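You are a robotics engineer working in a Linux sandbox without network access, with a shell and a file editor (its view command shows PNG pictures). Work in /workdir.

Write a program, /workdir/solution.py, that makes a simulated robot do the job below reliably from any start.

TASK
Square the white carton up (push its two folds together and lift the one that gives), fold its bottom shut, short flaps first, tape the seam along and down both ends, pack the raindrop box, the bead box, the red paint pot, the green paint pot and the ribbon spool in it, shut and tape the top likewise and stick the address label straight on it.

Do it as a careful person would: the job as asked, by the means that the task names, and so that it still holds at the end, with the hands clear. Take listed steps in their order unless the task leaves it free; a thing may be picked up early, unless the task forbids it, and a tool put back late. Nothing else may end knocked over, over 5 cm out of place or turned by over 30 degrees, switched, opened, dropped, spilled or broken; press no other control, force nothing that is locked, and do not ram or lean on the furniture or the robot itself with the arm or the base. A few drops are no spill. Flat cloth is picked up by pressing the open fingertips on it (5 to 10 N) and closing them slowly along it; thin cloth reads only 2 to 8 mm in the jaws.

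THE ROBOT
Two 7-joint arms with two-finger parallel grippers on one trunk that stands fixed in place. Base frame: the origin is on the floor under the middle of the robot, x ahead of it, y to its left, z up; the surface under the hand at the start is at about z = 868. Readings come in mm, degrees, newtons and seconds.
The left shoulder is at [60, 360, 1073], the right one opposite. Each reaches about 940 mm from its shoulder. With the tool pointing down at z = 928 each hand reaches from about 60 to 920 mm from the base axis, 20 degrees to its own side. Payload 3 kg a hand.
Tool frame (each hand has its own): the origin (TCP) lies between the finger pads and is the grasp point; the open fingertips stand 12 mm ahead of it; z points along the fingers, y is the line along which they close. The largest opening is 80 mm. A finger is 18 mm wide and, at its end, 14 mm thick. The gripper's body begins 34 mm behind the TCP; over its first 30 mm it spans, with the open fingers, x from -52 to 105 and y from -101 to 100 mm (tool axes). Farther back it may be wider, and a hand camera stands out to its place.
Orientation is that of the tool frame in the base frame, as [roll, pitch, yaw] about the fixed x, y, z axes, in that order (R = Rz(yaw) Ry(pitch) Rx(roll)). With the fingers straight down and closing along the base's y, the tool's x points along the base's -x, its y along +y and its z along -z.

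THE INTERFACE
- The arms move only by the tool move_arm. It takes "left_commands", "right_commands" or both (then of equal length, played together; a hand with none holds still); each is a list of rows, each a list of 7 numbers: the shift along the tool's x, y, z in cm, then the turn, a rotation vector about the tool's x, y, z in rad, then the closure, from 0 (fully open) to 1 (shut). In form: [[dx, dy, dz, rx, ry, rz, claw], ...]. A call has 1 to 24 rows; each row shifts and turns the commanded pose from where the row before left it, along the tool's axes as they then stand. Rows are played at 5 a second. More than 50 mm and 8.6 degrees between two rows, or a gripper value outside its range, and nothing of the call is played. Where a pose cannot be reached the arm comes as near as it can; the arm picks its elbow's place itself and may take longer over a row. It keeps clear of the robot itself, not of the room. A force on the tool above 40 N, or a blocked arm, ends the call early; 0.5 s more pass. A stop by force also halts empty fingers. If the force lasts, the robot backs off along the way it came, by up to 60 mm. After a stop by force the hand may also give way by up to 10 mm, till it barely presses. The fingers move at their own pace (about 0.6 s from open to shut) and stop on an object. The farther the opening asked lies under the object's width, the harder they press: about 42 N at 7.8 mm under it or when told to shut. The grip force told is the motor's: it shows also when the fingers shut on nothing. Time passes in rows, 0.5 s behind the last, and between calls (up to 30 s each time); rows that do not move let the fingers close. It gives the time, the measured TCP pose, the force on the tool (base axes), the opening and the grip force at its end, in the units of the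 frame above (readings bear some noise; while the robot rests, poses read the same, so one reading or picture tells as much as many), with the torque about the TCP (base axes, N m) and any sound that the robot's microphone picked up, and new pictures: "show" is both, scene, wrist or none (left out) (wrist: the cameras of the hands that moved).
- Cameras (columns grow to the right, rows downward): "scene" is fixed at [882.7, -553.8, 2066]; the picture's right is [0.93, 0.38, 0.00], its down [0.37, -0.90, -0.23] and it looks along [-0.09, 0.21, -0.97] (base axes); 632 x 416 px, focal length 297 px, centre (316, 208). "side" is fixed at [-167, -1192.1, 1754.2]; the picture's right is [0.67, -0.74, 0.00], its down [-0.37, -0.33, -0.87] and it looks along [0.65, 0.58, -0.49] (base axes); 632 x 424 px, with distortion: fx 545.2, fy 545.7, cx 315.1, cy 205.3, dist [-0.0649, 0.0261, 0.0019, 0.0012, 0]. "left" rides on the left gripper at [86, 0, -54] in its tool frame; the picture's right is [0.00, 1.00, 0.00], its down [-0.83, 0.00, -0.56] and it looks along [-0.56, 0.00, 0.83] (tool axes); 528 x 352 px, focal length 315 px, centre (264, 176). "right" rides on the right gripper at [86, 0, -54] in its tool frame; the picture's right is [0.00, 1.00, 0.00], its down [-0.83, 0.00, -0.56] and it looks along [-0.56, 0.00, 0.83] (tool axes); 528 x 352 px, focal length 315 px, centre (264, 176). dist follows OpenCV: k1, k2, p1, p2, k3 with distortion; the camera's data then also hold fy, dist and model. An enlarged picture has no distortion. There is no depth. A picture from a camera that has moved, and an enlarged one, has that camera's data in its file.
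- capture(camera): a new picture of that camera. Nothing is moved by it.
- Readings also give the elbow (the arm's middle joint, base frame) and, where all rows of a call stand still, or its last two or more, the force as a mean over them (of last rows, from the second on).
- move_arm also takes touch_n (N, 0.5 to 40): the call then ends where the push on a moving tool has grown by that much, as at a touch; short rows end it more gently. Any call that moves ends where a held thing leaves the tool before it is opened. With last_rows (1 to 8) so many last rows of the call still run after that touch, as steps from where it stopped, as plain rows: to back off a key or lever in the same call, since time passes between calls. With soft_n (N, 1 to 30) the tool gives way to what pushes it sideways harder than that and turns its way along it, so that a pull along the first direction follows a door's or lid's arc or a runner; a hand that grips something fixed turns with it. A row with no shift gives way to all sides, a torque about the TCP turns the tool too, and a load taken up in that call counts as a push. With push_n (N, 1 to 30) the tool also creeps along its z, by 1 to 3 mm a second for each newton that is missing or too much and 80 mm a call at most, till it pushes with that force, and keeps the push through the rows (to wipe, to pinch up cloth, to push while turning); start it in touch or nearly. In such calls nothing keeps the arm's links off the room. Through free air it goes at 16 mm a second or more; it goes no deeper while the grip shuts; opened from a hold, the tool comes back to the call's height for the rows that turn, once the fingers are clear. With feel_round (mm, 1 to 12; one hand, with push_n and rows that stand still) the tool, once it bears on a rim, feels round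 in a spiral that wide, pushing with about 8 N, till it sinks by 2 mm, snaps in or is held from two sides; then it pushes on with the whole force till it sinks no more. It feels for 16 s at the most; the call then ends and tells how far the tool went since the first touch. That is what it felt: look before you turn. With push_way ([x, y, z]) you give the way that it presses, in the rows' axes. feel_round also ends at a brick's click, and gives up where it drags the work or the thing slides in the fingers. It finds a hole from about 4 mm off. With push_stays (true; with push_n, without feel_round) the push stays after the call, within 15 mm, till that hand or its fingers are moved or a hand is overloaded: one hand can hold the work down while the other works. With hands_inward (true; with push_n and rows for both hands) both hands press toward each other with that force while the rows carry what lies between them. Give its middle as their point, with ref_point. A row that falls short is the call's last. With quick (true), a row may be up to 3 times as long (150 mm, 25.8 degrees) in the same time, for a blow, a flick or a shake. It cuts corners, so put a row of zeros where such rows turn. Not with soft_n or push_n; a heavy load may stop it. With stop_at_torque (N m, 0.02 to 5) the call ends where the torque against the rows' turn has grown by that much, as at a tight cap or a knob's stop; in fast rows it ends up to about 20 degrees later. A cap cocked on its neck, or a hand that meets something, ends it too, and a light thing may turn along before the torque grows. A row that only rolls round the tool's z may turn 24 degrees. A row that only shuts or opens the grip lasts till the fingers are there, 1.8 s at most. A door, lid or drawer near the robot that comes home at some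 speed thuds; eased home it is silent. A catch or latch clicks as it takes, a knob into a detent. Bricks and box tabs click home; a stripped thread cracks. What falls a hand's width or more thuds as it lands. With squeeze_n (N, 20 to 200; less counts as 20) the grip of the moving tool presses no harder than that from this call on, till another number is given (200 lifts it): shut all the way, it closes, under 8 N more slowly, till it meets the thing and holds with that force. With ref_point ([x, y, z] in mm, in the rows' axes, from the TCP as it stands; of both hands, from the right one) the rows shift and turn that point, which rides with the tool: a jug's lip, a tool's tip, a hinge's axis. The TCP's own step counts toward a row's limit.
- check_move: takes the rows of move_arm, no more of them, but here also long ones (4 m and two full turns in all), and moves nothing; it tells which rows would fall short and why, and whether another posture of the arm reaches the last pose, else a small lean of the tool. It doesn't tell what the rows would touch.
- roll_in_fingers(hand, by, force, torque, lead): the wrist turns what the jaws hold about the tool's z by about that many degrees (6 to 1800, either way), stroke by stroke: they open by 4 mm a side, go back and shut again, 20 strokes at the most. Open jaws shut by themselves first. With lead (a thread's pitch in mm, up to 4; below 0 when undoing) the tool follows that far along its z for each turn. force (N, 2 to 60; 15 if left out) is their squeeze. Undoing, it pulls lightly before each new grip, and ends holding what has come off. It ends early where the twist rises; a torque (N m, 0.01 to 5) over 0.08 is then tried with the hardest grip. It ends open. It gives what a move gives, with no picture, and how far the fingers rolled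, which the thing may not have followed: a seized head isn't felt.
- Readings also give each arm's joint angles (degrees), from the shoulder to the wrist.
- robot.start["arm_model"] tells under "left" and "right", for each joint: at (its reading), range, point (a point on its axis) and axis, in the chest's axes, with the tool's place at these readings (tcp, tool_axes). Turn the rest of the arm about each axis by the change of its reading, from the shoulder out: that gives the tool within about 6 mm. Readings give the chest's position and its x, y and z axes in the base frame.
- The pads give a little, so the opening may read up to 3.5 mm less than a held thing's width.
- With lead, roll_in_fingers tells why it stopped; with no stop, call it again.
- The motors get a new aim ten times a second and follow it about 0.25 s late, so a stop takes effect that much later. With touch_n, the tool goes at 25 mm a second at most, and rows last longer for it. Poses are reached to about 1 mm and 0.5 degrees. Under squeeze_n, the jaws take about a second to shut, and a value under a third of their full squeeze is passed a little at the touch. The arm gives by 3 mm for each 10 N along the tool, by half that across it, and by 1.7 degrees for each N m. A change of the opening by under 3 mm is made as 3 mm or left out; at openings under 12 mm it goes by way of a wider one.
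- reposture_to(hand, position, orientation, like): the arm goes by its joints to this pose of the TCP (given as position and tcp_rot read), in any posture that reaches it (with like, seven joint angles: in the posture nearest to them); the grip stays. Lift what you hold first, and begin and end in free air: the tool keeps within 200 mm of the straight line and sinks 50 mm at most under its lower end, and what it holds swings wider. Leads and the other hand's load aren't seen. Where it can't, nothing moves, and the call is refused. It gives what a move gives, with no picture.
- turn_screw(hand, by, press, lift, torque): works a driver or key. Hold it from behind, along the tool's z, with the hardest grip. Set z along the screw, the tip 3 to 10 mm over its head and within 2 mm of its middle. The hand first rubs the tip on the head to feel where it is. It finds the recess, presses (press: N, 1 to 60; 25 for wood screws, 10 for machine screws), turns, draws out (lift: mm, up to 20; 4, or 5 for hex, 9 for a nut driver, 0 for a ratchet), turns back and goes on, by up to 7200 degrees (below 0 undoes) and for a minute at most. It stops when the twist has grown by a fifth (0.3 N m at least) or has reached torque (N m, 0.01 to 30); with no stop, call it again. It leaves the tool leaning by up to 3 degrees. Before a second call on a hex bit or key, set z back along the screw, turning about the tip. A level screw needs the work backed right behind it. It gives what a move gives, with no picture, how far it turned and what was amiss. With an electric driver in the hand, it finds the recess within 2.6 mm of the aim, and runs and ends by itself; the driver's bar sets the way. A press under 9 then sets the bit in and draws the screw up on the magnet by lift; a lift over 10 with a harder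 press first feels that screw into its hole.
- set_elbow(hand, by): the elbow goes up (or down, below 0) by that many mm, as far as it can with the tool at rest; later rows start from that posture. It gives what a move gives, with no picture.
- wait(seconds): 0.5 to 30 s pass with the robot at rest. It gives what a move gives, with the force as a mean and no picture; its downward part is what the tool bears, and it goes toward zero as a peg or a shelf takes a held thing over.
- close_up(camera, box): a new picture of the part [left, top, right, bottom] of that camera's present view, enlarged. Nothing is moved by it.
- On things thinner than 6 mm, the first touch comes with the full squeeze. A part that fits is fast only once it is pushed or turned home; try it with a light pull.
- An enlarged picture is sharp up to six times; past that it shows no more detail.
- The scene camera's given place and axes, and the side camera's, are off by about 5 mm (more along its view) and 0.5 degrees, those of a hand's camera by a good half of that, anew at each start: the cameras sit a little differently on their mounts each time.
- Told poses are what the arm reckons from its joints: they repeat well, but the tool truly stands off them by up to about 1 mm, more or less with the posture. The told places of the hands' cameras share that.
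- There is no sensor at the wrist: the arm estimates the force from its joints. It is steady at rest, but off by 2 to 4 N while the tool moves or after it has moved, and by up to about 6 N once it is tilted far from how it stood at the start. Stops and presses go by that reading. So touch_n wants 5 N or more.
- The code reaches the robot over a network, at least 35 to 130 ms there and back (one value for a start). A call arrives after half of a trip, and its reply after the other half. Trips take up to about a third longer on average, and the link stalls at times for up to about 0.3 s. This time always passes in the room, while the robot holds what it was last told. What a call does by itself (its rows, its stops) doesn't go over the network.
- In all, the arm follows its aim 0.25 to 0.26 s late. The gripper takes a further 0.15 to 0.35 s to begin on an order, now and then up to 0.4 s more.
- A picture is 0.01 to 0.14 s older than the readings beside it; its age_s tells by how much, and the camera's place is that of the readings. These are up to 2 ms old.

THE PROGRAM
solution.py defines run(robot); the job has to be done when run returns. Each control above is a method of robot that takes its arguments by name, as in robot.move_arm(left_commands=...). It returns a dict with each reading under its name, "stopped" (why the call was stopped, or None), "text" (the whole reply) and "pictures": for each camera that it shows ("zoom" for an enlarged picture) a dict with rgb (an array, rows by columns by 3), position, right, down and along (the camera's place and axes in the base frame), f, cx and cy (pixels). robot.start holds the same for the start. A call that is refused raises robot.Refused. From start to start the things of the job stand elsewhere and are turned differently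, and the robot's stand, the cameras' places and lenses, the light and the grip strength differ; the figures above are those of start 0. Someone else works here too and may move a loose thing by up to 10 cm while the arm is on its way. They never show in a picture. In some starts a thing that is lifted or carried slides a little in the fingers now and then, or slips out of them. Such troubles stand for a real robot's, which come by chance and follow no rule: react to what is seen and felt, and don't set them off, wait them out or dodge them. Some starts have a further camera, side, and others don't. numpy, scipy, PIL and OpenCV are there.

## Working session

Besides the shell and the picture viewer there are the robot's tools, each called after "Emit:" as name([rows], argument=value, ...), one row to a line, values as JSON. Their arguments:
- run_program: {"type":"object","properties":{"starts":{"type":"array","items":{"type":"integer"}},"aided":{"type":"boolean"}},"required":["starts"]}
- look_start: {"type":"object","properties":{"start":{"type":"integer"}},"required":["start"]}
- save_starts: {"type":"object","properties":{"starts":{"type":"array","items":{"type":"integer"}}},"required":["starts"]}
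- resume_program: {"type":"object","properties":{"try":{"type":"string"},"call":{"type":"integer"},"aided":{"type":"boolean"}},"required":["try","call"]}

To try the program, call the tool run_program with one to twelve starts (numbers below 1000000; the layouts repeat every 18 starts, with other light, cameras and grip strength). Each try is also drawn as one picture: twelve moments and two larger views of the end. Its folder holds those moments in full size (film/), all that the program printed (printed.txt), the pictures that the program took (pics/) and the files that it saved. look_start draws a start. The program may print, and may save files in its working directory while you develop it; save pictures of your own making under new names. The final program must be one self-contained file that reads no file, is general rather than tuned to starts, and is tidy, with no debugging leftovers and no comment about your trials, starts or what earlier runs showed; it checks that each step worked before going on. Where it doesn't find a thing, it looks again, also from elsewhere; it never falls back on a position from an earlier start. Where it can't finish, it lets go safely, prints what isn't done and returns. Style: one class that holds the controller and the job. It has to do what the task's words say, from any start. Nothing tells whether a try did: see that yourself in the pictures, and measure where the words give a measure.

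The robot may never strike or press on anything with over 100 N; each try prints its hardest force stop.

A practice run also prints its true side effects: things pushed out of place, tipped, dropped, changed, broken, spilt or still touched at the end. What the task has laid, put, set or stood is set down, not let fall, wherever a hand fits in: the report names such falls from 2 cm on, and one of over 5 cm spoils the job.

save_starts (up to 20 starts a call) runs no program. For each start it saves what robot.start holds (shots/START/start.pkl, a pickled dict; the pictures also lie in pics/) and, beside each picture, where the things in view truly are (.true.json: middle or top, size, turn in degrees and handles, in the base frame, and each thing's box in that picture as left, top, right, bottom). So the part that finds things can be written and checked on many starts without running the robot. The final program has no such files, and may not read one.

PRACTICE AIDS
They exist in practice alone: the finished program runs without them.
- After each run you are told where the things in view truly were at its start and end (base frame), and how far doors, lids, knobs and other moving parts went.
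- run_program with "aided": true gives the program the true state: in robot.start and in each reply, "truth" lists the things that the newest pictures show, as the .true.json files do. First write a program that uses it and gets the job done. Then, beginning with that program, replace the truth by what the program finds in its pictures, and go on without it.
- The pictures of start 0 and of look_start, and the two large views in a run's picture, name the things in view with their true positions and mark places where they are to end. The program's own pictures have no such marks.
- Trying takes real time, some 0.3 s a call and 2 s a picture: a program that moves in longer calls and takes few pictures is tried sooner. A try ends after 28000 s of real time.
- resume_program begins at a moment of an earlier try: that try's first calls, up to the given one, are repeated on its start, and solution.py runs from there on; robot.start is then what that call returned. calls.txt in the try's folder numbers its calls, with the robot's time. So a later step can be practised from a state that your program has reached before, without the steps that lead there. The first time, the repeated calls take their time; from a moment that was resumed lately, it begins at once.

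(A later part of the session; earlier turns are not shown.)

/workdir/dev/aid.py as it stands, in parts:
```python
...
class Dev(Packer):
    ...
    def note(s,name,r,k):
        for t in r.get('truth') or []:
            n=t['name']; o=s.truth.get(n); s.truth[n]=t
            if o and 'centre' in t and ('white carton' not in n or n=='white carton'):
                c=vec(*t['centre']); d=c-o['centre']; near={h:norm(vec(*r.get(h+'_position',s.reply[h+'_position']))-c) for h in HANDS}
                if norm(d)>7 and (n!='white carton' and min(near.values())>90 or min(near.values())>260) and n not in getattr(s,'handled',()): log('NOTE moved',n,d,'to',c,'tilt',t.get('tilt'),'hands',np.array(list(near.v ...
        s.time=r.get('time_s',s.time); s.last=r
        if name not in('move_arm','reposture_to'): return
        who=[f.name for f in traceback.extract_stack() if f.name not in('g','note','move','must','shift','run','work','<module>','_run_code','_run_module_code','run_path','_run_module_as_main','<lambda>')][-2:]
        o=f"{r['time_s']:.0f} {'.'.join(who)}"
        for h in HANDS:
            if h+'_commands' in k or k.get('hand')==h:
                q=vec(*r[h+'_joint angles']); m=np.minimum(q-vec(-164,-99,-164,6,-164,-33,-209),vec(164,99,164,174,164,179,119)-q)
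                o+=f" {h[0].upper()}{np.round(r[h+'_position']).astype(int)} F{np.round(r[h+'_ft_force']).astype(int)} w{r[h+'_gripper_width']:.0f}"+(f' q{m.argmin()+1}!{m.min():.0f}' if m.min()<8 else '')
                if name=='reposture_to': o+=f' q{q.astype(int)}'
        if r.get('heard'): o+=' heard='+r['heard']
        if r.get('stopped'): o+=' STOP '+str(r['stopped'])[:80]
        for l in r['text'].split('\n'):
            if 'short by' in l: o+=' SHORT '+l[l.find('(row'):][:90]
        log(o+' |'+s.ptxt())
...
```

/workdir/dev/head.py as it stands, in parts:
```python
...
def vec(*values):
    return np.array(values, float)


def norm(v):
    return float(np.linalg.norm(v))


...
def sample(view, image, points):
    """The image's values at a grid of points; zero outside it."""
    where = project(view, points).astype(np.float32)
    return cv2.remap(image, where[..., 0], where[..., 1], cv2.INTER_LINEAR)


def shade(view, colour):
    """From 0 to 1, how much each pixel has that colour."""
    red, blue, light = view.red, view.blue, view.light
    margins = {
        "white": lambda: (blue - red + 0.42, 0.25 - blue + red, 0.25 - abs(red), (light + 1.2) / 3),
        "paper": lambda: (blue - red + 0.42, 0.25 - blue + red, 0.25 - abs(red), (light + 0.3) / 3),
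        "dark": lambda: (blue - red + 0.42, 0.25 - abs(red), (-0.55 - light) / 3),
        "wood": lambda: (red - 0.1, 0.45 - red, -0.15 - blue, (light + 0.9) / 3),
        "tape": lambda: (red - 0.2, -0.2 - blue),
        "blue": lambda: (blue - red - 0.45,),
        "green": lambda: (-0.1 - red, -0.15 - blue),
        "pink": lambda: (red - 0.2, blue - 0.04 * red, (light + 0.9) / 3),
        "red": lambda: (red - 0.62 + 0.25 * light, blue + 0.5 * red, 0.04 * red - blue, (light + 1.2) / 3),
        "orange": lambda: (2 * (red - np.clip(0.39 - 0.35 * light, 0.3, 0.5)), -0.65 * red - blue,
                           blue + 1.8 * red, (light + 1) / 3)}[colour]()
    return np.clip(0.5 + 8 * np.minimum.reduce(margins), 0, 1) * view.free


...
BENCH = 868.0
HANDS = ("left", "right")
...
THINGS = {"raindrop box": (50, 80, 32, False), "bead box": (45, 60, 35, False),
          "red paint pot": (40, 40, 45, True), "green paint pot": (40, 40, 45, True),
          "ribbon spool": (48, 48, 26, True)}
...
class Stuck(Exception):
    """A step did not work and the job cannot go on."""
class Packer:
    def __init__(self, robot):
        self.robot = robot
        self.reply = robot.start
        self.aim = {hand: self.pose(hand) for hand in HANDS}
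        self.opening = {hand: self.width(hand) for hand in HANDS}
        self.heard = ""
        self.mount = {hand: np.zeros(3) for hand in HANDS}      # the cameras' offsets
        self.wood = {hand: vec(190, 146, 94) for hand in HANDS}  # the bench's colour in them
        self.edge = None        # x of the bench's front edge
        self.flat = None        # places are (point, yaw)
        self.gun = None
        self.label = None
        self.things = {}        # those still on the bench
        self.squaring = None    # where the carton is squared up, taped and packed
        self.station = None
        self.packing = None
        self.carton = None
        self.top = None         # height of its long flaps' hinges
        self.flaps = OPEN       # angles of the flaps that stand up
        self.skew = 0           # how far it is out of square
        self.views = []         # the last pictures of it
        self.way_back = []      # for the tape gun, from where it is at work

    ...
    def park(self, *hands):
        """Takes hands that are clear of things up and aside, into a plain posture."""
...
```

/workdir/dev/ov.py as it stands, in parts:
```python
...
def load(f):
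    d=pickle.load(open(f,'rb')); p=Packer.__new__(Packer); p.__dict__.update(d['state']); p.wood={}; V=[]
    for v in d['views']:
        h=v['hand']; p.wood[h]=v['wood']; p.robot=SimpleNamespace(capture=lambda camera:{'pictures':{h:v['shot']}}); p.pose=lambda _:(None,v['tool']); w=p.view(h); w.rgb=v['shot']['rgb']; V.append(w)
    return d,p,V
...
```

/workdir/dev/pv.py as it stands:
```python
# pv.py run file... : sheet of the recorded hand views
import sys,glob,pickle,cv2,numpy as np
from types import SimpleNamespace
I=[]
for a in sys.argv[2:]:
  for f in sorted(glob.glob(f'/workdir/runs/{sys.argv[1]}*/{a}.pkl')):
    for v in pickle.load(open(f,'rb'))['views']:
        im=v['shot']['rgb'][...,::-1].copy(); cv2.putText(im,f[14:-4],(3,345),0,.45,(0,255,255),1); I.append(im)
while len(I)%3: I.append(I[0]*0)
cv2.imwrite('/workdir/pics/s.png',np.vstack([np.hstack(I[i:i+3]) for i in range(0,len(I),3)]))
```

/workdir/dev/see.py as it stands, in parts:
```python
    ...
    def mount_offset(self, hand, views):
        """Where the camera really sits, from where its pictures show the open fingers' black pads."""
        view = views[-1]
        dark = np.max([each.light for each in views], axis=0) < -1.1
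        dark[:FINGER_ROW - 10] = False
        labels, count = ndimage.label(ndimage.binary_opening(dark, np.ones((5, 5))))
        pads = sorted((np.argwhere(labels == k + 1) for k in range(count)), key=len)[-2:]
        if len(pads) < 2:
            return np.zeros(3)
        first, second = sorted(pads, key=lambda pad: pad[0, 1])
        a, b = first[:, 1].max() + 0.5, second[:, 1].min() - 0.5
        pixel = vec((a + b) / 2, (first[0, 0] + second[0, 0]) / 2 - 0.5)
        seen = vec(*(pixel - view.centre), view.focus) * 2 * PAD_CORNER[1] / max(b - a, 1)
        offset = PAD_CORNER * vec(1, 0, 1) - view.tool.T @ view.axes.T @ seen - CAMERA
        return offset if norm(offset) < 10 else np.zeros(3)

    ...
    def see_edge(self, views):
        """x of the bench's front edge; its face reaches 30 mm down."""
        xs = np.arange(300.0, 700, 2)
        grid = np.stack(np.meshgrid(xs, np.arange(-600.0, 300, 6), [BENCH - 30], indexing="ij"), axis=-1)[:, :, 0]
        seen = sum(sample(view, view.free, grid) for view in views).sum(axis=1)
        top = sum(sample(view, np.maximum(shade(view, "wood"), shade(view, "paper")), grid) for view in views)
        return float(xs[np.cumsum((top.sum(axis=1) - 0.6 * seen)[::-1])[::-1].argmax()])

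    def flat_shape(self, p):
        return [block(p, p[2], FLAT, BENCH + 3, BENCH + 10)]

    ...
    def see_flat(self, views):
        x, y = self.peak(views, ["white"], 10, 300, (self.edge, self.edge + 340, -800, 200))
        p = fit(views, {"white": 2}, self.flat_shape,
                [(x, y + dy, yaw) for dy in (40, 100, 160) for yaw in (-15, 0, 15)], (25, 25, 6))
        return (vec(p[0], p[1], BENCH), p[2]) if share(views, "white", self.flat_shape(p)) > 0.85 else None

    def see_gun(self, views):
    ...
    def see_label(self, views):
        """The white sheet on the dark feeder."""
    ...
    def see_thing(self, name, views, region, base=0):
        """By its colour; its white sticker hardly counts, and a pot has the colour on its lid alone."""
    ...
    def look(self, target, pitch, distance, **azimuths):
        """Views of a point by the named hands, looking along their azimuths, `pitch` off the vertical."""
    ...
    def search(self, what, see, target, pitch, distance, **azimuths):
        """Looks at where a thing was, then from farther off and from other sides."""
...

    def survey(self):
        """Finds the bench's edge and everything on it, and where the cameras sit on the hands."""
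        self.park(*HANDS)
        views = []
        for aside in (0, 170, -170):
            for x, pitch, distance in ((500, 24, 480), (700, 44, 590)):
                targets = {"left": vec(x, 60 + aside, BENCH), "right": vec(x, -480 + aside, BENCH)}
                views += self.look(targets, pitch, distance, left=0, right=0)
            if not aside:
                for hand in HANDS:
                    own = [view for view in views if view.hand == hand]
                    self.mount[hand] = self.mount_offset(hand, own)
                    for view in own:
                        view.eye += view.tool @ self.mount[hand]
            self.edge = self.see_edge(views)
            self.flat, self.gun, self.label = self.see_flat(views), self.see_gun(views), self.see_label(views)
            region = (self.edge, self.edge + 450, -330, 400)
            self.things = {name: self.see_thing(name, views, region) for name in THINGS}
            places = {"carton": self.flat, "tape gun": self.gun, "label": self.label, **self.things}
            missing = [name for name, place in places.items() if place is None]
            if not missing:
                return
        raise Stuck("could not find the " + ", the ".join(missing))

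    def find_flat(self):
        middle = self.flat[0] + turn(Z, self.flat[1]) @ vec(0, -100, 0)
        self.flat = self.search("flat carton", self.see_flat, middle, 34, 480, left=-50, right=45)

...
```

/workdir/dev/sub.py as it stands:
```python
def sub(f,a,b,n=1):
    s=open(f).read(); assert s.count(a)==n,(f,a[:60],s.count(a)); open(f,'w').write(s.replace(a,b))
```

Emit:
run_program(starts=[18,19,20,21], aided=true)

```text
start 18: the program ran to its end; ended at 1141 s after 685 calls; force stops 0; side effects: none; picture: runs/068_start18/film.png
truly, at the start (base frame, mm): white carton middle [710.0, -180.0, 870.0], turned -90.0 degrees; raindrop box middle [727.0, -8.0, 884.0], turned -114.0 degrees; white carton inside top [670.0, -180.0, 971.0], turned -90.0 degrees; bead box middle [681.0, 227.0, 885.0], turned -100.0 degrees; red paint pot middle [606.0, 247.0, 890.0], turned -168.0 degrees; green paint pot middle [767.0, 183.0, 890.0], turned 91.0 degrees; ribbon spool middle [631.0, -23.0, 881.0], turned -124.0 degrees; address label middle [858.0, 50.0, 943.0], turned -90.0 degrees; white carton back bottom flap middle [614.0, -380.0, 881.0], turned to 0.0 degrees (shut 90.0, open 0.0); white carton back wall middle [710.0, -380.0, 881.0], turned to 178.0 degrees (shut 90.0, open 0.0); white carton left bottom flap middle [618.0, -165.0, 877.0], turned to 0.0 degrees (shut 90.0, open 0.0); white carton right bottom flap middle [618.0, -395.0, 873.0], turned to -0.0 degrees (shut 90.0, open 0.0); white carton front bottom flap middle [614.0, -180.0, 870.0], turned to 0.0 degrees (shut 90.0, open 0.0); white carton left wall middle [710.0, -165.0, 877.0], turned to 2.0 degrees (shut 90.0, open 0.0); white carton right wall middle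 [710.0, -395.0, 873.0], turned to 2.0 degrees (shut 90.0, open 0.0); white carton back top flap middle [806.0, -380.0, 881.0], turned to 0.0 degrees (shut 90.0, open 0.0)
truly, at the end (base frame, mm): white carton middle [628.0, -17.0, 915.0], turned 6.0 degrees; raindrop box middle [649.0, -173.0, 891.0], turned -175.0 degrees; white carton inside top [638.0, -118.0, 876.0], turned 6.0 degrees; bead box middle [639.0, -48.0, 893.0], turned 95.0 degrees; red paint pot middle [668.0, -107.0, 898.0], turned -117.0 degrees; green paint pot middle [618.0, -112.0, 898.0], turned -129.0 degrees; ribbon spool middle [647.0, -157.0, 920.0], turned 151.0 degrees; address label middle [636.0, -65.0, 963.0], turned -84.0 degrees
truly, parts that move: white carton back bottom flap turns from 90 (shut) to 0 (open) degrees: 0 at the start, -23.6 to 90.2 on the way, 90 at the end; white carton back wall turns from 90 (shut) to 0 (open) degrees: 178 at the start, 75.1 to 178 on the way, 91.7 at the end; white carton left bottom flap turns from 90 (shut) to 0 (open) degrees: 0 at the start, 0 to 105.2 on the way, 89.8 at the end; white carton right bottom flap turns from 90 (shut) to 0 (open) degrees: -0 at the start, -0 to 106.6 on the way, 89.8 at the end; white carton front bottom flap turns from 90 (shut) to 0 (open) degrees: 0 at the start, -23.7 to 90.2 on the way, 90 at the end; white carton left wall turns from 90 (shut) to 0 (open) degrees: 2 at the start, 2 to 104.9 on the way, 88.3 at the end; white carton right wall turns from 90 (shut) to 0 (open) degrees: 2 at the start, 2 to 104.9 on the way, 88.3 at the end; white carton back top flap turns from 90 (shut) to 0 (open) degrees: 0 at the start, -17.9 to 90.2 on the way, 89.8 at the end

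start 19: the program ran to its end; ended at 305 s after 184 calls; force stops 0; side effects: order carton left bottom is still touched; order carton right bottom is still touched; order carton front bottom is still touched; picture: runs/068_start19/film.png
truly, at the start (base frame, mm): white carton middle [610.0, -237.0, 870.0], turned -89.0 degrees; raindrop box middle [635.0, 225.0, 884.0], turned -89.0 degrees; white carton inside top [571.0, -238.0, 971.0], turned -89.0 degrees; bead box middle [565.0, 88.0, 885.0], turned 86.0 degrees; red paint pot middle [813.0, -142.0, 890.0], turned -177.0 degrees; green paint pot middle [663.0, 37.0, 890.0], turned 67.0 degrees; ribbon spool middle [628.0, -52.0, 881.0], turned -79.0 degrees; address label middle [765.0, 21.0, 943.0], turned -98.0 degrees; white carton left bottom flap middle [518.0, -224.0, 877.0], turned to 0.0 degrees (shut 90.0, open 0.0); white carton front bottom flap middle [514.0, -239.0, 870.0], turned to 0.0 degrees (shut 90.0, open 0.0); white carton back bottom flap middle [518.0, -439.0, 881.0], turned to 0.0 degrees (shut 90.0, open 0.0); white carton left wall middle [610.0, -222.0, 877.0], turned to 2.0 degrees (shut 90.0, open 0.0); white carton back wall middle [615.0, -437.0, 881.0], turned to 178.0 degrees (shut 90.0, open 0.0); white carton left top flap middle [702.0, -220.0, 877.0], turned to 0.0 degrees (shut 90.0, open 0.0); white carton front top flap middle [707.0, -235.0, 870.0], turned to 0.0 degrees (shut 90.0, open 0.0); white carton back top flap middle [711.0, -435.0, 881.0], turned to 0.0 degrees (shut 90.0, open 0.0)
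truly, at the end (base frame, mm): white carton middle [549.0, -100.0, 1014.0], turned -169.0 degrees; raindrop box middle [635.0, 225.0, 884.0], turned -89.0 degrees; white carton inside top [568.0, -200.0, 1054.0], turned -169.0 degrees; bead box middle [565.0, 88.0, 885.0], turned 86.0 degrees; red paint pot middle [483.0, 80.0, 890.0], turned -137.0 degrees; green paint pot middle [663.0, 37.0, 890.0], turned 67.0 degrees; ribbon spool middle [477.0, 179.0, 881.0], turned -100.0 degrees; address label middle [765.0, 21.0, 943.0], turned -98.0 degrees; white carton front bottom flap middle [556.0, -137.0, 1093.0], turned to 48.9 degrees (shut 90.0, open 0.0); white carton left bottom flap middle [630.0, -187.0, 1055.0], turned to 91.0 degrees (shut 90.0, open 0.0); white carton right bottom flap middle [500.0, -214.0, 1055.0], turned to 90.9 degrees (shut 90.0, open 0.0); white carton back wall middle [581.0, -301.0, 1014.0], turned to 91.9 degrees (shut 90.0, open 0.0); white carton left wall middle [680.0, -179.0, 1014.0], turned to 88.1 degrees (shut 90.0, open 0.0); white carton back bottom flap middle [584.0, -314.0, 1109.0], turned to -15.5 degrees (shut 90.0, open 0.0); white carton right wall middle [450.0, -223.0, 1014.0], turned to 88.1 degrees (shut 90.0, open 0.0); white carton left top flap middle [680.0, -179.0, 922.0], turned to 0.0 degrees (shut 90.0, open 0.0)
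truly, parts that move: white carton left bottom flap turns from 90 (shut) to 0 (open) degrees: 0 at the start, 0 to 106.6 on the way, 91 at the end; white carton front bottom flap turns from 90 (shut) to 0 (open) degrees: 0 at the start, -24.3 to 48.9 on the way, 48.9 at the end; white carton back bottom flap turns from 90 (shut) to 0 (open) degrees: 0 at the start, -23.9 to 0.8 on the way, -15.5 at the end; white carton left wall turns from 90 (shut) to 0 (open) degrees: 2 at the start, 2 to 103.9 on the way, 88.1 at the end; white carton back wall turns from 90 (shut) to 0 (open) degrees: 178 at the start, 76.1 to 178 on the way, 91.9 at the end; white carton left top flap turns from 90 (shut) to 0 (open) degrees: 0 at the start, 0 to 0 on the way, 0 at the end; white carton front top flap turns from 90 (shut) to 0 (open) degrees: 0 at the start, -0.7 to 3.2 on the way, -0.4 at the end; white carton back top flap turns from 90 (shut) to 0 (open) degrees: 0 at the start, -0.1 to 2.5 on the way, 2.5 at the end
STUCK shut a place is out of reach

start 20: the program ran to its end; ended at 995 s after 589 calls; force stops 1, the hardest at 40 N; side effects: order carton front top is still touched; picture: runs/068_start20/film.png
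truly, at the start (base frame, mm): white carton middle [663.0, -235.0, 870.0], turned -99.0 degrees; raindrop box middle [642.0, -40.0, 884.0], turned 88.0 degrees; white carton inside top [624.0, -229.0, 971.0], turned -99.0 degrees; bead box middle [606.0, 193.0, 885.0], turned 162.0 degrees; red paint pot middle [527.0, -31.0, 890.0], turned -79.0 degrees; green paint pot middle [500.0, 74.0, 890.0], turned 126.0 degrees; ribbon spool middle [609.0, 54.0, 881.0], turned 167.0 degrees; address label middle [763.0, 29.0, 943.0], turned -57.0 degrees; white carton left bottom flap middle [574.0, -205.0, 877.0], turned to 0.0 degrees (shut 90.0, open 0.0); white carton front bottom flap middle [568.0, -220.0, 870.0], turned to 0.0 degrees (shut 90.0, open 0.0); white carton back bottom flap middle [536.0, -417.0, 881.0], turned to 0.0 degrees (shut 90.0, open 0.0); white carton left wall middle [665.0, -220.0, 877.0], turned to 2.0 degrees (shut 90.0, open 0.0); white carton right bottom flap middle [537.0, -432.0, 873.0], turned to -0.0 degrees (shut 90.0, open 0.0); label feeder middle [782.0, 41.0, 905.0], turned -57.0 degrees; white carton back wall middle [631.0, -432.0, 881.0], turned to 178.0 degrees (shut 90.0, open 0.0); white carton right wall middle [628.0, -448.0, 873.0], turned to 2.0 degrees (shut 90.0, open 0.0)
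truly, at the end (base frame, mm): white carton middle [556.0, -93.0, 915.0], turned 12.0 degrees; raindrop box middle [586.0, -252.0, 891.0], turned 12.0 degrees; white carton inside top [577.0, -193.0, 876.0], turned 12.0 degrees; bead box middle [557.0, -125.0, 893.0], turned -78.0 degrees; red paint pot middle [596.0, -180.0, 898.0], turned -21.0 degrees; green paint pot middle [546.0, -193.0, 898.0], turned -86.0 degrees; ribbon spool middle [582.0, -235.0, 920.0], turned 59.0 degrees; address label middle [763.0, 29.0, 943.0], turned -57.0 degrees; white carton right top flap middle [642.0, -180.0, 957.0], turned to 90.0 degrees (shut 90.0, open 0.0); white carton front top flap middle [566.0, -143.0, 961.0], turned to 90.2 degrees (shut 90.0, open 0.0); white carton right wall middle [691.0, -169.0, 915.0], turned to 89.7 degrees (shut 90.0, open 0.0); label feeder middle [782.0, 41.0, 905.0], turned -57.0 degrees; white carton right bottom flap middle [642.0, -180.0, 873.0], turned to 89.8 degrees (shut 90.0, open 0.0); white carton front bottom flap middle [566.0, -143.0, 870.0], turned to 90.0 degrees (shut 90.0, open 0.0); white carton back top flap middle [588.0, -243.0, 961.0], turned to 90.0 degrees (shut 90.0, open 0.0); white carton left top flap middle [512.0, -206.0, 957.0], turned to 90.0 degrees (shut 90.0, open 0.0)
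truly, parts that move: white carton left bottom flap turns from 90 (shut) to 0 (open) degrees: 0 at the start, -0.4 to 106.5 on the way, 89.8 at the end; white carton front bottom flap turns from 90 (shut) to 0 (open) degrees: 0 at the start, -21.8 to 90.2 on the way, 90 at the end; white carton back bottom flap turns from 90 (shut) to 0 (open) degrees: 0 at the start, -23.8 to 90.2 on the way, 90 at the end; white carton left wall turns from 90 (shut) to 0 (open) degrees: 2 at the start, 2 to 103.5 on the way, 89.7 at the end; white carton right bottom flap turns from 90 (shut) to 0 (open) degrees: -0 at the start, -1.5 to 105.5 on the way, 89.8 at the end; white carton back wall turns from 90 (shut) to 0 (open) degrees: 178 at the start, 76.5 to 178 on the way, 90.3 at the end; white carton right wall turns from 90 (shut) to 0 (open) degrees: 2 at the start, 2 to 103.5 on the way, 89.7 at the end; third bench drawer slides from 0 (shut) to 360 (open) mm: 0 at the start, 0 to 0 on the way, 0 at the end
STUCK label stopped in row 12 (left hand): the force on the tool passed its limit at 40 N (the readings are from after the stop); the commanded pose is now the measured one

start 21: the program ran to its end; ended at 1000 s after 603 calls; force stops 1, the hardest at 40 N; side effects: order carton front top is still touched; picture: runs/068_start21/film.png
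truly, at the start (base frame, mm): white carton middle [610.0, -245.0, 870.0], turned -93.0 degrees; raindrop box middle [646.0, -61.0, 884.0], turned -24.0 degrees; white carton inside top [571.0, -243.0, 971.0], turned -93.0 degrees; bead box middle [727.0, 41.0, 885.0], turned -145.0 degrees; red paint pot middle [523.0, -15.0, 890.0], turned -58.0 degrees; green paint pot middle [520.0, 229.0, 890.0], turned -169.0 degrees; ribbon spool middle [517.0, 145.0, 881.0], turned -143.0 degrees; address label middle [816.0, -88.0, 943.0], turned -86.0 degrees; white carton back bottom flap middle [504.0, -440.0, 881.0], turned to 0.0 degrees (shut 90.0, open 0.0); white carton right bottom flap middle [507.0, -455.0, 873.0], turned to -0.0 degrees (shut 90.0, open 0.0); white carton left bottom flap middle [519.0, -225.0, 877.0], turned to 0.0 degrees (shut 90.0, open 0.0); white carton front bottom flap middle [514.0, -240.0, 870.0], turned to 0.0 degrees (shut 90.0, open 0.0); white carton back wall middle [600.0, -445.0, 881.0], turned to 178.0 degrees (shut 90.0, open 0.0); white carton right wall middle [599.0, -460.0, 873.0], turned to 2.0 degrees (shut 90.0, open 0.0); white carton left wall middle [611.0, -230.0, 877.0], turned to 2.0 degrees (shut 90.0, open 0.0); label feeder middle [839.0, -86.0, 905.0], turned -86.0 degrees
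truly, at the end (base frame, mm): raindrop box middle [562.0, -283.0, 891.0], turned -170.0 degrees; white carton inside top [548.0, -230.0, 876.0], turned 10.0 degrees; bead box middle [538.0, -156.0, 893.0], turned 102.0 degrees; red paint pot middle [575.0, -213.0, 898.0], turned -2.0 degrees; green paint pot middle [524.0, -223.0, 898.0], turned 7.0 degrees; ribbon spool middle [559.0, -267.0, 920.0], turned 139.0 degrees; address label middle [816.0, -88.0, 943.0], turned -86.0 degrees; white carton right wall middle [666.0, -209.0, 915.0], turned to 88.2 degrees (shut 90.0, open 0.0); white carton right top flap middle [617.0, -219.0, 957.0], turned to 90.0 degrees (shut 90.0, open 0.0); label feeder middle [839.0, -86.0, 905.0], turned -86.0 degrees; white carton front top flap middle [539.0, -180.0, 961.0], turned to 90.2 degrees (shut 90.0, open 0.0); white carton right bottom flap middle [617.0, -219.0, 873.0], turned to 89.8 degrees (shut 90.0, open 0.0); white carton front bottom flap middle [539.0, -180.0, 870.0], turned to 90.0 degrees (shut 90.0, open 0.0); white carton back top flap middle [563.0, -279.0, 961.0], turned to 90.0 degrees (shut 90.0, open 0.0); white carton left top flap middle [486.0, -240.0, 957.0], turned to 90.0 degrees (shut 90.0, open 0.0); white carton back bottom flap middle [563.0, -279.0, 870.0], turned to 90.0 degrees (shut 90.0, open 0.0)
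truly, parts that move: white carton back bottom flap turns from 90 (shut) to 0 (open) degrees: 0 at the start, -24.4 to 90.2 on the way, 90 at the end; white carton right bottom flap turns from 90 (shut) to 0 (open) degrees: -0 at the start, -0.5 to 106.4 on the way, 89.8 at the end; white carton left bottom flap turns from 90 (shut) to 0 (open) degrees: 0 at the start, 0 to 105.1 on the way, 89.8 at the end; white carton front bottom flap turns from 90 (shut) to 0 (open) degrees: 0 at the start, -23.5 to 90.2 on the way, 90 at the end; white carton back wall turns from 90 (shut) to 0 (open) degrees: 178 at the start, 75.3 to 178 on the way, 91.8 at the end; white carton right wall turns from 90 (shut) to 0 (open) degrees: 2 at the start, 2 to 104.7 on the way, 88.2 at the end; white carton left wall turns from 90 (shut) to 0 (open) degrees: 2 at the start, 2 to 104.7 on the way, 88.2 at the end; white carton left top flap turns from 90 (shut) to 0 (open) degrees: 0 at the start, 0 to 103.2 on the way, 90 at the end
STUCK label stopped in row 15 (left hand): the force on the tool passed its limit at 40 N (the readings are from after the stop); the commanded pose is now the measured one
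```

```bash
cd /workdir/dev; ./T 4
```

```text
## 068_start18
plan SEE bead box 4 [4.4 2.8 5.7] (([685.4, 229.8]), -4.3)
turn NOTE moved white carton [-169. 61. 144.] to [541. -119. 1014.] tilt 90 hands [317 320]
aside SEE carton 2 [4.6 1.9 0.3] (([647.5, -113.6]), 9.3)
aside SEE carton 2 [0.7 5.6 0.3] (([634.4, -52.2]), 89.3)
pack NOTE moved open cardboard box [3. 11. 0.] to [821. 602. 988.] tilt 0 hands [336 1192]
return SEE carton 2 [0.4 5.5 0.4] (([633.1, -53.5]), 90.4)
return NOTE moved raindrop box [-29. -103. 9.] to [660. -155. 900.] tilt 0 hands [214 154]
return NOTE moved bead box [61. 16. 9.] to [624. -35. 902.] tilt 0 hands [147 226]
return NOTE moved red paint pot [40. -60. 9.] to [665. -87. 907.] tilt 0 hands [162 187]
return NOTE moved green paint pot [-8. -24. 9.] to [617. -102. 907.] tilt 0 hands [177 173]
return NOTE moved ribbon spool [-18. -87. 9.] to [655. -140. 929.] tilt 0 hands [185 135]
return NOTE moved raindrop box [-8. -21. 0.] to [652. -176. 900.] tilt 0 hands [214 154]
return NOTE moved bead box [19. -16. 0.] to [643. -51. 902.] tilt 0 hands [147 226]
return NOTE moved red paint pot [6. -23. 0.] to [671. -110. 907.] tilt 0 hands [162 188]
return NOTE moved green paint pot [4. -13. 0.] to [621. -115. 907.] tilt 0 hands [177 173]
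return NOTE moved ribbon spool [-6. -20. 0.] to [649. -160. 929.] tilt 0 hands [185 135]
return NOTE moved raindrop box [0. 0. -9.] to [652. -176. 891.] tilt 0 hands [215 154]
return NOTE moved bead box [0. 0. -9.] to [643. -51. 893.] tilt 0 hands [147 225]
return NOTE moved red paint pot [1. 0. -9.] to [672. -110. 898.] tilt 0 hands [162 188]
return NOTE moved green paint pot [1. 0. -9.] to [622. -115. 898.] tilt 0 hands [177 173]
return NOTE moved ribbon spool [1. 0. -9.] to [650. -160. 920.] tilt 0 hands [185 135]
shut2 SEE carton 2 [4.1 1.6 -0.2] (([641.7, -118.6]), 5.8)
label NOTE moved address label [-5. 0. -12.] to [635. -65. 963.] tilt 0 hands [94 554]
label label 0.1 0 [963.0, 963.0] [-0.1 52.1 1.2]
## 068_start19
plan SEE bead box 4 [3.9 -1.3 2.4] (([568.9, 86.7]), -1.6)
clear SEE ribbon spool 1 [4.1 2. 0. ] (([632.1, -50. ]), 0.0)
turn NOTE moved white carton [-163. 44. 144.] to [447. -193. 1014.] tilt 90 hands [317 320]
shut 305 fold_long_flaps.press L[507 -153 1118] F[0 0 5] w0 SHORT (row 3: the arm would meet the other arm; short by 5.0 mm and 2.0 degrees) 
shut STUCK shut a place is out of reach
## 068_start20
clear SEE red paint pot 1 [-4.1 -3. 0. ] (([522.9, -34. ]), 0.0)
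clear SEE raindrop box 1 [-4. -3.5 0.4] (([638. , -43.5]), -1.6)
clear 60 clear_bench.park R[476 280 1116] F[0 0 -2] w60 SHORT (row 4: the arm is stretched; short by 10.0 mm and 0.0 degrees) 
slide SEE flat 2 [-2.4 -7.3 0.4] (([661.1, -242.6]), -8.6)
slide SEE flat 2 [-3.7 -8.6 1. ] (([523.3, -255.3]), -0.0)
turn NOTE moved white carton [-86. 58. 144.] to [441. -189. 1014.] tilt 90 hands [316 320]
turn SEE carton 2 [3. -4.5 0.8] (([545.7, -195.3]), 89.8)
shut SEE carton 2 [-0.2 -5.8 -0.5] (([581. , -199.3]), 11.5)
tape SEE gun 1 [0.2 -6.9 0.4] (([614.2, -722.9]), 11.4)
tape SEE gun 1 [-0.2 -7.2 0.4] (([613.8, -723.2]), 11.4)
tape SEE carton 2 [1.8 -4.7 -0. ] (([580.2, -196.5]), 11.0)
aside SEE carton 2 [3.5 -6.4 0.3] (([586.9, -201.2]), 11.3)
aside SEE carton 2 [2.8 -4.8 0.5] (([534.5, -174.6]), 89.5)
return SEE carton 2 [2.9 -4.8 0.8] (([534.6, -174.5]), 89.8)
return NOTE moved raindrop box [-8. -66. 10.] to [584. -240. 901.] tilt 0 hands [217 153]
return NOTE moved bead box [74. 54. 9.] to [536. -120. 902.] tilt 0 hands [149 225]
return NOTE moved red paint pot [59. -19. 9.] to [583. -167. 907.] tilt 0 hands [162 189]
return NOTE moved green paint pot [10. 12. 9.] to [536. -188. 907.] tilt 1 hands [179 172]
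return NOTE moved ribbon spool [4. -50. 10.] to [578. -224. 930.] tilt 0 hands [187 134]
return NOTE moved raindrop box [-1. -7. 0.] to [583. -247. 901.] tilt 0 hands [217 152]
return NOTE moved bead box [24. 0. 0.] to [560. -120. 902.] tilt 0 hands [149 225]
return NOTE moved red paint pot [13. -9. 0.] to [596. -176. 907.] tilt 0 hands [162 188]
return NOTE moved green paint pot [10. 1. 0.] to [546. -187. 907.] tilt 0 hands [180 172]
return NOTE moved raindrop box [1. -1. -10.] to [584. -248. 891.] tilt 0 hands [218 153]
return NOTE moved bead box [1. 0. -9.] to [561. -120. 893.] tilt 0 hands [148 225]
return NOTE moved red paint pot [1. 0. -9.] to [597. -176. 898.] tilt 0 hands [162 188]
return NOTE moved green paint pot [1. 0. -9.] to [547. -187. 898.] tilt 0 hands [179 172]
return NOTE moved ribbon spool [0. 0. -10.] to [580. -230. 920.] tilt 0 hands [187 134]
return SEE carton 2 [4. -6.7 0.9] (([581. , -195.1]), 9.9)
shut2 SEE carton 2 [4. -6.7 -0.1] (([581.2, -200.1]), 11.9)
tape2 SEE gun 1 [-0.1 -7.8 0.7] (([615.9, -728.8]), 11.7)
tape2 SEE gun 1 [-0.7 -7.6 0.7] (([615.3, -728.6]), 11.7)
tape2 SEE carton 2 [0.1 -4.6 0.3] (([578.2, -197.1]), 12.3)
label 995 _label.peel_label L[667 -37 1005] F[-3 1 2] w40 STOP stopped in row 12 (left hand): the force on the tool passed its limit at 40 N (t 
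label STUCK label stopped in row 12 (left hand): the force on the tool passed its limit at 40 N (the readings are from after the stop); the commanded pose is now the measured o
## 068_start21
turn NOTE moved white carton [-170. 16. 144.] to [440. -229. 1014.] tilt 90 hands [318 319]
aside SEE carton 2 [-1.1 4.1 0.3] (([530.6, -174.7]), 89.3)
return SEE carton 2 [-0.7 4.3 -0. ] (([531. , -174.4]), 89.0)
return NOTE moved raindrop box [-16. -91. 10.] to [569. -267. 901.] tilt 1 hands [214 154]
return NOTE moved bead box [65. 26. 9.] to [521. -147. 902.] tilt 1 hands [146 228]
return NOTE moved red paint pot [49. -48. 9.] to [569. -196. 907.] tilt 1 hands [160 190]
return NOTE moved green paint pot [2. -15. 9.] to [521. -215. 907.] tilt 1 hands [176 175]
return NOTE moved ribbon spool [-5. -75. 10.] to [563. -251. 930.] tilt 1 hands [183 136]
return NOTE moved raindrop box [-5. -18. 0.] to [564. -285. 901.] tilt 0 hands [214 154]
return NOTE moved bead box [20. -11. 0.] to [541. -158. 902.] tilt 0 hands [147 228]
return NOTE moved red paint pot [9. -20. 0.] to [578. -216. 907.] tilt 0 hands [161 190]
return NOTE moved green paint pot [6. -10. 0.] to [527. -225. 907.] tilt 0 hands [176 175]
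return NOTE moved ribbon spool [-2. -18. 0.] to [561. -269. 930.] tilt 0 hands [184 136]
return NOTE moved raindrop box [0. 0. -10.] to [564. -285. 891.] tilt 0 hands [214 154]
return NOTE moved bead box [0. 0. -9.] to [541. -158. 893.] tilt 0 hands [147 228]
return NOTE moved red paint pot [0. 1. -9.] to [578. -215. 898.] tilt 0 hands [160 189]
return NOTE moved green paint pot [0. 0. -9.] to [527. -225. 898.] tilt 0 hands [176 174]
return NOTE moved ribbon spool [0. 0. -10.] to [561. -269. 920.] tilt 0 hands [184 135]
return SEE carton 2 [4.3 1.6 0.6] (([553.9, -230.6]), 10.6)
label 999 _label.peel_label L[698 -98 1006] F[-2 0 1] w40 STOP stopped in row 15 (left hand): the force on the tool passed its limit at 40 N (t 
label STUCK label stopped in row 15 (left hand): the force on the tool passed its limit at 40 N (the readings are from after the stop); the commanded pose is now the measured o
```

```bash
cd /workdir/dev; python3 - <<'E'
from sub import sub
sub('aid.py',"""if norm(d)>7 and (n!='white carton' and min(near.values())>90 or min(near.values())>260) and n not in getattr(s,'handled',()):""","""if norm(d)>7 and (n!='white carton' and min(near.values())>90 or min(near.values())>260 and abs(d[2])<50) and (n not in THINGS or n in s.things) and n!='address label':""")
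E
grep -h '^edge' ../runs/068*/log.txt | sed 's/array//g;s/ \+/ /g' | cut -c1-220; ./G 068_start18 pack return | grep -B6 -A2 'NOTE moved open'; ./G 068_start19 shut | tail -8; grep -h AJAR ../runs/068*/log.txt; python3 - <<'E'
import json
for k in range(18):
    t={x['name']:x for x in json.load(open(f'/workdir/shots/{k}/pics/000_scene.true.json'))['things']}.get('open cardboard box')
    print(k,t and (t['centre'],t['size'],t['yaw']),end='; ')
E
```

```text
edge 522.0 station (([ 646., -120., 868.]), 6.2) square [ 622. -141. 868.] pack [634. -50. 868.] mount {'left': ([ 1.2, -1.1, -1.2]), 'right': ([ 1.9, -1.1, -1.3])}
edge 426.0 station (([ 574., -195., 868.]), 10.4) square [ 526. -149.3 868. ] pack [ 538. -165. 868.] mount {'left': ([ 2.1, 3.3, -2.2]), 'right': ([1.3, 0.5, 1.9])}
edge 422.0 station (([ 574., -190., 868.]), 10.6) square [ 522. -256.4 868. ] pack [ 534. -170. 868.] mount {'left': ([ 2.1, 0.3, -0.2]), 'right': ([0., 0., 0.])}
edge 420.0 station (([ 554., -230., 868.]), 11.0) square [ 520. -169.5 868. ] pack [ 532. -175. 868.] mount {'left': ([ 2.1, -1.4, -3.3]), 'right': ([ 3.7, 1.4, -2.9])}
SEE bead box 1 [0.2 -0.7 1. ] (array([681.2, 226.3]), -9.0)
647 drag_clear.drag L[682 226 921] F[-1 1 -1] w8 
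655 drag.feel L[681 226 915] F[-4 3 7] w8 
657 drag_clear.drag L[682 280 915] F[-3 -1 5] w8 
658 drag_clear.drag L[681 282 1010] F[1 2 -1] w8 
660 pack.take L[686 243 1111] F[-1 2 -1] w8 
NOTE moved open cardboard box [3. 11. 0.] to [821. 602. 988.] tilt 0 hands [336 1192]
664 pack.take L[684 295 980] F[-1 0 0] w76 
SEE bead box 1 [-0.2 0.1 0.7] (array([681.8, 280.1]), -9.3)
294 _shut.fold_short_flaps R[576 -198 1071] F[-1 0 4] w56 | C[550 -95 1014] y-170 t90 lb91 fb-15 bb-16 lw88 rb91
298 _shut.fold_long_flaps L[489 -56 1126] F[-2 -3 -1] w0 
300 fold_long_flaps.press L[496 -88 1136] F[-2 0 -4] w0 | C[550 -96 1016] y-170 t90 lb92 bb-16 lw88 rb91
301 fold_long_flaps.press L[499 -107 1136] F[-2 1 -2] w0 | C[550 -97 1015] y-170 t90 lb91 fb12 bb-16 lw88 rb91
302 fold_long_flaps.press L[502 -125 1134] F[-3 3 1] w0 | C[549 -100 1014] y-169 t90 lb91 fb23 bb-16 lw88 rb91
303 fold_long_flaps.press L[505 -142 1127] F[-2 2 4] w0 | C[549 -100 1014] y-169 t90 lb91 fb38 bb-16 lw88 rb91
305 fold_long_flaps.press L[507 -153 1118] F[0 0 5] w0 SHORT (row 3: the arm would meet the other arm; short by 5.0 mm and 2.0 degrees) | C[549 -100 1014] y-169 t90 lb91 fb49 bb-16 lw88 rb91
STUCK shut a place is out of reach
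AJAR [53.2 46.3]
AJAR [52.7 47. ]
AJAR [51.7 45.6]
AJAR [50.  48.7]
AJAR [52.4 46.7]
AJAR [53.5 46.6]
0 None; 1 None; 2 None; 3 None; 4 None; 5 None; 6 ([667.0, 628.0, 988.0], [408.0, 317.0, 240.0], -87.0); 7 None; 8 None; 9 ([767.0, 578.0, 988.0], [408.0, 317.0, 240.0], -87.0); 10 None; 11 None; 12 None; 13 None; 14 None; 15 None; 16 None; 17 None; 
```

```bash
cd /workdir/dev; python3 - <<'E'
import json,glob,pickle,re,numpy as np
from types import SimpleNamespace
B={}
for f in glob.glob('/workdir/shots/*/pics/*.true.json'):
    k=int(f.split('/')[3])%18
    for x in json.load(open(f))['things']:
        if 'cardboard' in x['name'] and 'size' in x and 'centre' in x: B[k]=x
for f in glob.glob('/workdir/runs/*/state_*.pkl'):
    k=int(re.search(r'start(\d+)',f).group(1))%18
    try: t=pickle.load(open(f,'rb'))['truth'].get('open cardboard box')
    except Exception as e: continue
    if t and k not in B: B[k]=t
for k in range(18):
    T={x['name']:x for x in json.load(open(f'/workdir/shots/{k}/pics/000_scene.true.json'))['things']}
    m=max((x['centre'][1],x['centre'][0]) for n,x in T.items() if re.search('raindrop|bead|pot|spool',n))
    t=B.get(k); print(k,t and (t['centre'][:2],t['size'],t['yaw'],'edge y',t['centre'][1]-t['size'][0]/2),m)
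E
python3 pv.py 068_start20 'v001*'
```

```text
0 ([818.0, 587.0], [408.0, 317.0, 240.0], -87.0, 'edge y', 383.0) (247.0, 606.0)
1 ([717.0, 528.0], [408.0, 317.0, 240.0], -87.0, 'edge y', 324.0) (225.0, 635.0)
2 ([717.0, 528.0], [408.0, 317.0, 240.0], -87.0, 'edge y', 324.0) (193.0, 606.0)
3 ([717.0, 528.0], [408.0, 317.0, 240.0], -87.0, 'edge y', 324.0) (229.0, 520.0)
4 ([721.0, 497.0], [408.0, 317.0, 240.0], -89.0, 'edge y', 293.0) (100.0, 619.0)
5 ([667.0, 528.0], [408.0, 317.0, 240.0], -87.0, 'edge y', 324.0) (173.0, 551.0)
6 ([667.0, 628.0], [408.0, 317.0, 240.0], -87.0, 'edge y', 424.0) (300.0, 586.0)
7 None (285.0, 608.0)
8 ([668.0, 488.0], [408.0, 317.0, 240.0], -88.0, 'edge y', 284.0) (121.0, 426.0)
9 ([767.0, 578.0], [408.0, 317.0, 240.0], -87.0, 'edge y', 374.0) (241.0, 647.0)
10 None (127.0, 482.0)
11 None (277.0, 527.0)
12 None (186.0, 696.0)
13 ([767.0, 678.0], [408.0, 317.0, 240.0], -87.0, 'edge y', 474.0) (324.0, 526.0)
14 None (173.0, 614.0)
15 None (258.0, 746.0)
16 None (168.0, 674.0)
17 None (313.0, 492.0)
```

View /workdir/pics/s.png

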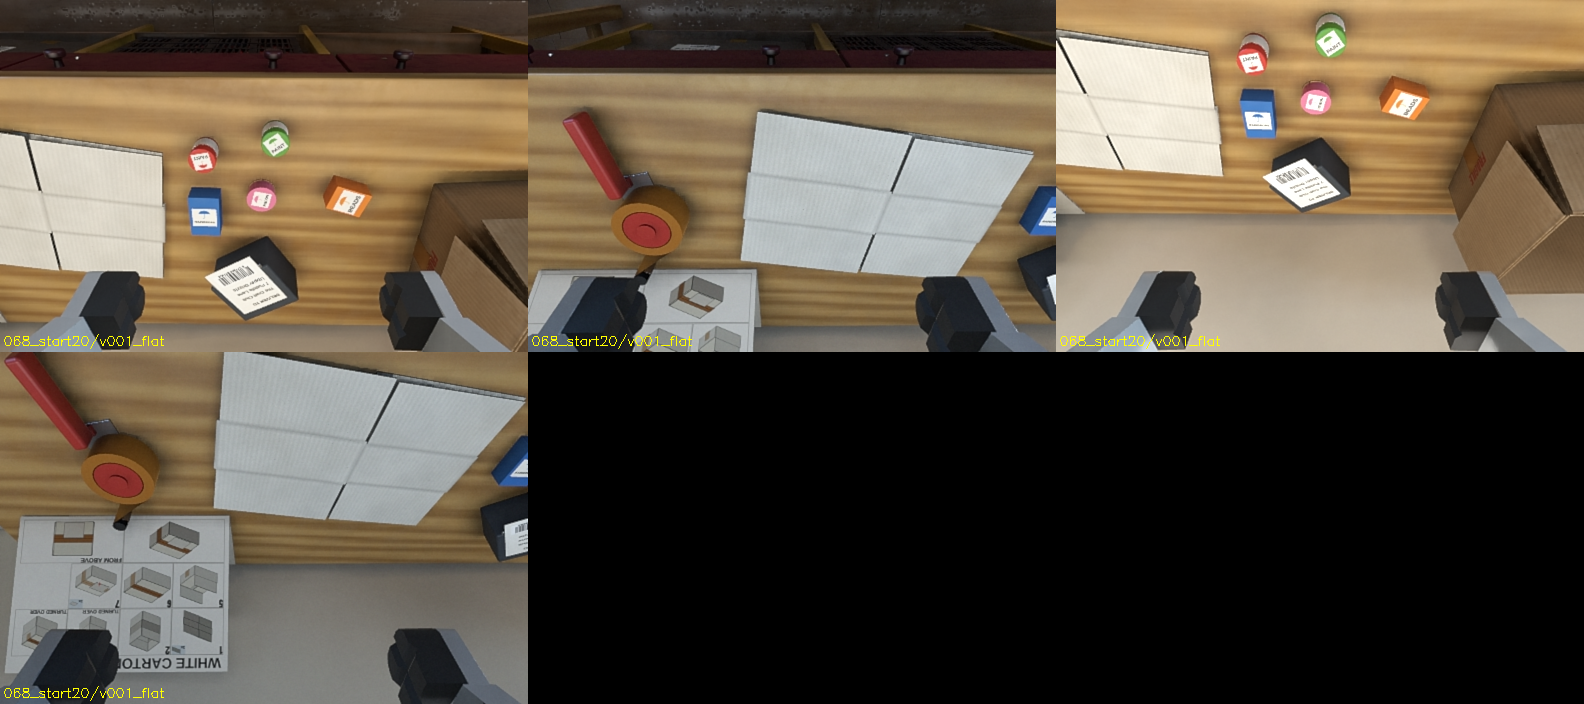

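```bash
cd /workdir/dev; cat > v5.py <<'E'
from ov import *
import re
for f in sorted(glob.glob('/workdir/runs/06[2-9]*/v001_flat.pkl')):
    d,p,V=load(f); t=pickle.load(open(f.replace('v001_flat','state_clear'),'rb'))['truth'].get('open cardboard box')
    if not t: continue
    yb=t['centre'][1]-204; o=''
    for y0,y1 in((yb-90,yb-40),(yb-30,yb-10),(yb+20,yb+150)):
        g=np.stack(np.meshgrid(np.arange(180,430,4.)+p.edge,np.arange(y0,y1,4.),[BENCH],indexing='ij'),-1)[:,:,0]; S=[]
        for v in V:
            m=sample(v,v.free,g)>.99; S.append(np.stack([sample(v,c,g)[m] for c in(v.red,v.blue,v.light)],1))
        S=np.vstack(S); o+=' | '+(' '.join('%.2f/%.2f/%.2f'%tuple(np.percentile(S[:,k],(10,50,90))) for k in(0,2)) if len(S) else '-')
    print(f[14:25],yb,o)
E
python3 v5.py
```

```text
062_start8/ 274.0  | 0.23/0.26/0.30 -0.23/-0.14/-0.03 | 0.23/0.28/0.31 -0.35/-0.26/-0.14 | 0.22/0.30/0.39 -0.97/-0.72/-0.40
063_start1/ 324.0  | -0.44/0.24/0.29 -0.36/-0.17/0.03 | 0.24/0.28/0.31 -0.36/-0.27/-0.16 | 0.22/0.29/0.35 -0.92/-0.70/-0.42
063_start4/ 274.0  | 0.23/0.27/0.30 -0.19/-0.10/0.01 | 0.24/0.27/0.31 -0.32/-0.23/-0.11 | 0.21/0.30/0.37 -1.00/-0.66/-0.35
063_start5/ 324.0  | 0.23/0.27/0.30 -0.20/-0.11/-0.01 | 0.24/0.28/0.31 -0.31/-0.23/-0.12 | 0.23/0.30/0.42 -0.85/-0.65/-0.35
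064_start1/ 324.0  | -0.44/0.24/0.29 -0.37/-0.17/0.02 | 0.24/0.28/0.31 -0.35/-0.27/-0.17 | 0.22/0.29/0.35 -0.92/-0.70/-0.42
068_start19 324.0  | -0.46/0.24/0.30 -0.33/-0.15/0.08 | 0.24/0.28/0.31 -0.34/-0.26/-0.15 | 0.22/0.29/0.36 -0.94/-0.71/-0.40
068_start20 324.0  | 0.24/0.28/0.32 -0.21/-0.13/-0.02 | 0.25/0.29/0.32 -0.31/-0.23/-0.12 | 0.23/0.29/0.37 -0.88/-0.66/-0.38
068_start21 324.0  | 0.23/0.28/0.31 -0.25/-0.16/-0.04 | 0.25/0.28/0.31 -0.37/-0.27/-0.15 | 0.22/0.28/0.39 -0.92/-0.70/-0.43
```

```bash
cd /workdir/dev; python3 - <<'E'
from sub import sub
sub('head.py','''        "tape": lambda''','''        "brown": lambda: (red - 0.1, 0.5 - red, -0.15 - blue, (-0.4 - light) / 2),
        "tape": lambda''')
sub('head.py','''        self.flat = None  ''','''        self.left_end = None    # y up to which the bench is free of the brown box
        self.flat = None  ''')
sub('see.py','''    def flat_shape(self, p):''','''    def see_left_end(self, views):
        ys = np.arange(0.0, 560, 3)
        grid = np.stack(np.meshgrid(np.arange(180.0, 430, 6) + self.edge, ys, [BENCH]), axis=-1)[:, :, 0]
        brown = sum(sample(view, shade(view, "brown") - 0.45 * view.free, grid) for view in views)
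        return float(ys[np.cumsum(brown.sum(axis=1)[::-1])[::-1].argmax()])

    def flat_shape(self, p):''')
s=open('see.py').read()
i=s.index('    def survey(self):'); j=s.index('    def find_flat(self):')
s=s[:i]+'''    def survey(self):
        """Finds the bench's edge and everything on it, and where the cameras sit on the hands."""
        self.park(*HANDS)
        views = []
        for aside in (0, 170, -170):
            for x, y, pitch, distance, azimuth in ((500, 0, 24, 480, 0), (700, 0, 44, 590, 0), (560, 130, 24, 500, 20)):
                targets = {"left": vec(x, 60 + y + aside, BENCH), "right": vec(x, -480 + y + aside, BENCH)}
                views += self.look(targets, pitch, distance, left=azimuth, right=azimuth)
            for hand in HANDS:
                own = [view for view in views if view.hand == hand]
                offset = self.mount_offset(hand, own)
                self.mount[hand] = self.mount[hand] + offset
                for view in own:
                    view.eye += view.tool @ offset
            self.edge = self.see_edge(views)
            self.left_end = self.see_left_end(views)
            self.flat, self.gun, self.label = self.see_flat(views), self.see_gun(views), self.see_label(views)
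            region = (self.edge, self.edge + 450, -330, self.left_end)
            self.things = {name: self.see_thing(name, views, region) for name in THINGS}
            places = {"carton": self.flat, "tape gun": self.gun, "label": self.label, **self.things}
            missing = [name for name, place in places.items() if place is None]
            if not missing:
                return
        raise Stuck("could not find the " + ", the ".join(missing))

'''+s[j:]
open('see.py','w').write(s)
sub('see.py','''        """Where the camera really sits, from where its pictures show the open fingers' black pads."""''','''        """How far the camera sits from where it is taken to be, by the open fingers' black pads."""''')
sub('see.py','''        return offset if norm(offset) < 10 else np.zeros(3)''','''        return offset - self.mount[hand] if norm(offset) < 10 else np.zeros(3)''')
E
cat > v5.py <<'E'
from ov import *
for f in sorted(glob.glob('/workdir/runs/06[2-9]*/v001_flat.pkl')):
    d,p,V=load(f); t=pickle.load(open(f.replace('v001_flat','state_clear'),'rb'))['truth'].get('open cardboard box')
    print(f[14:25],t and t['centre'][1]-204,p.see_left_end(V),end='; ')
d,p,V=load('/workdir/runs/068_start20/v001_flat.pkl')
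I=[]
for h in HANDS:
    L=np.max([v.light for v in V if v.hand==h],0)[230:]; I.append(np.hstack([np.clip((L+2.5)*100,0,255),(L<-1.1)*255,(L<-1.35)*255]).astype(np.uint8))
cv2.imwrite('/workdir/pics/s.png',np.vstack(I))
E
python3 v5.py
```

```text
062_start8/ 274.0 270.0; 063_start0/ None 372.0; 063_start1/ 324.0 321.0; 063_start17 None 474.0; 063_start4/ 274.0 273.0; 063_start5/ 324.0 324.0; 064_start0/ None 372.0; 064_start1/ 324.0 321.0; 064_start17 None 474.0; 068_start18 None 378.0; 068_start19 324.0 321.0; 068_start20 324.0 324.0; 068_start21 324.0 318.0; 
```

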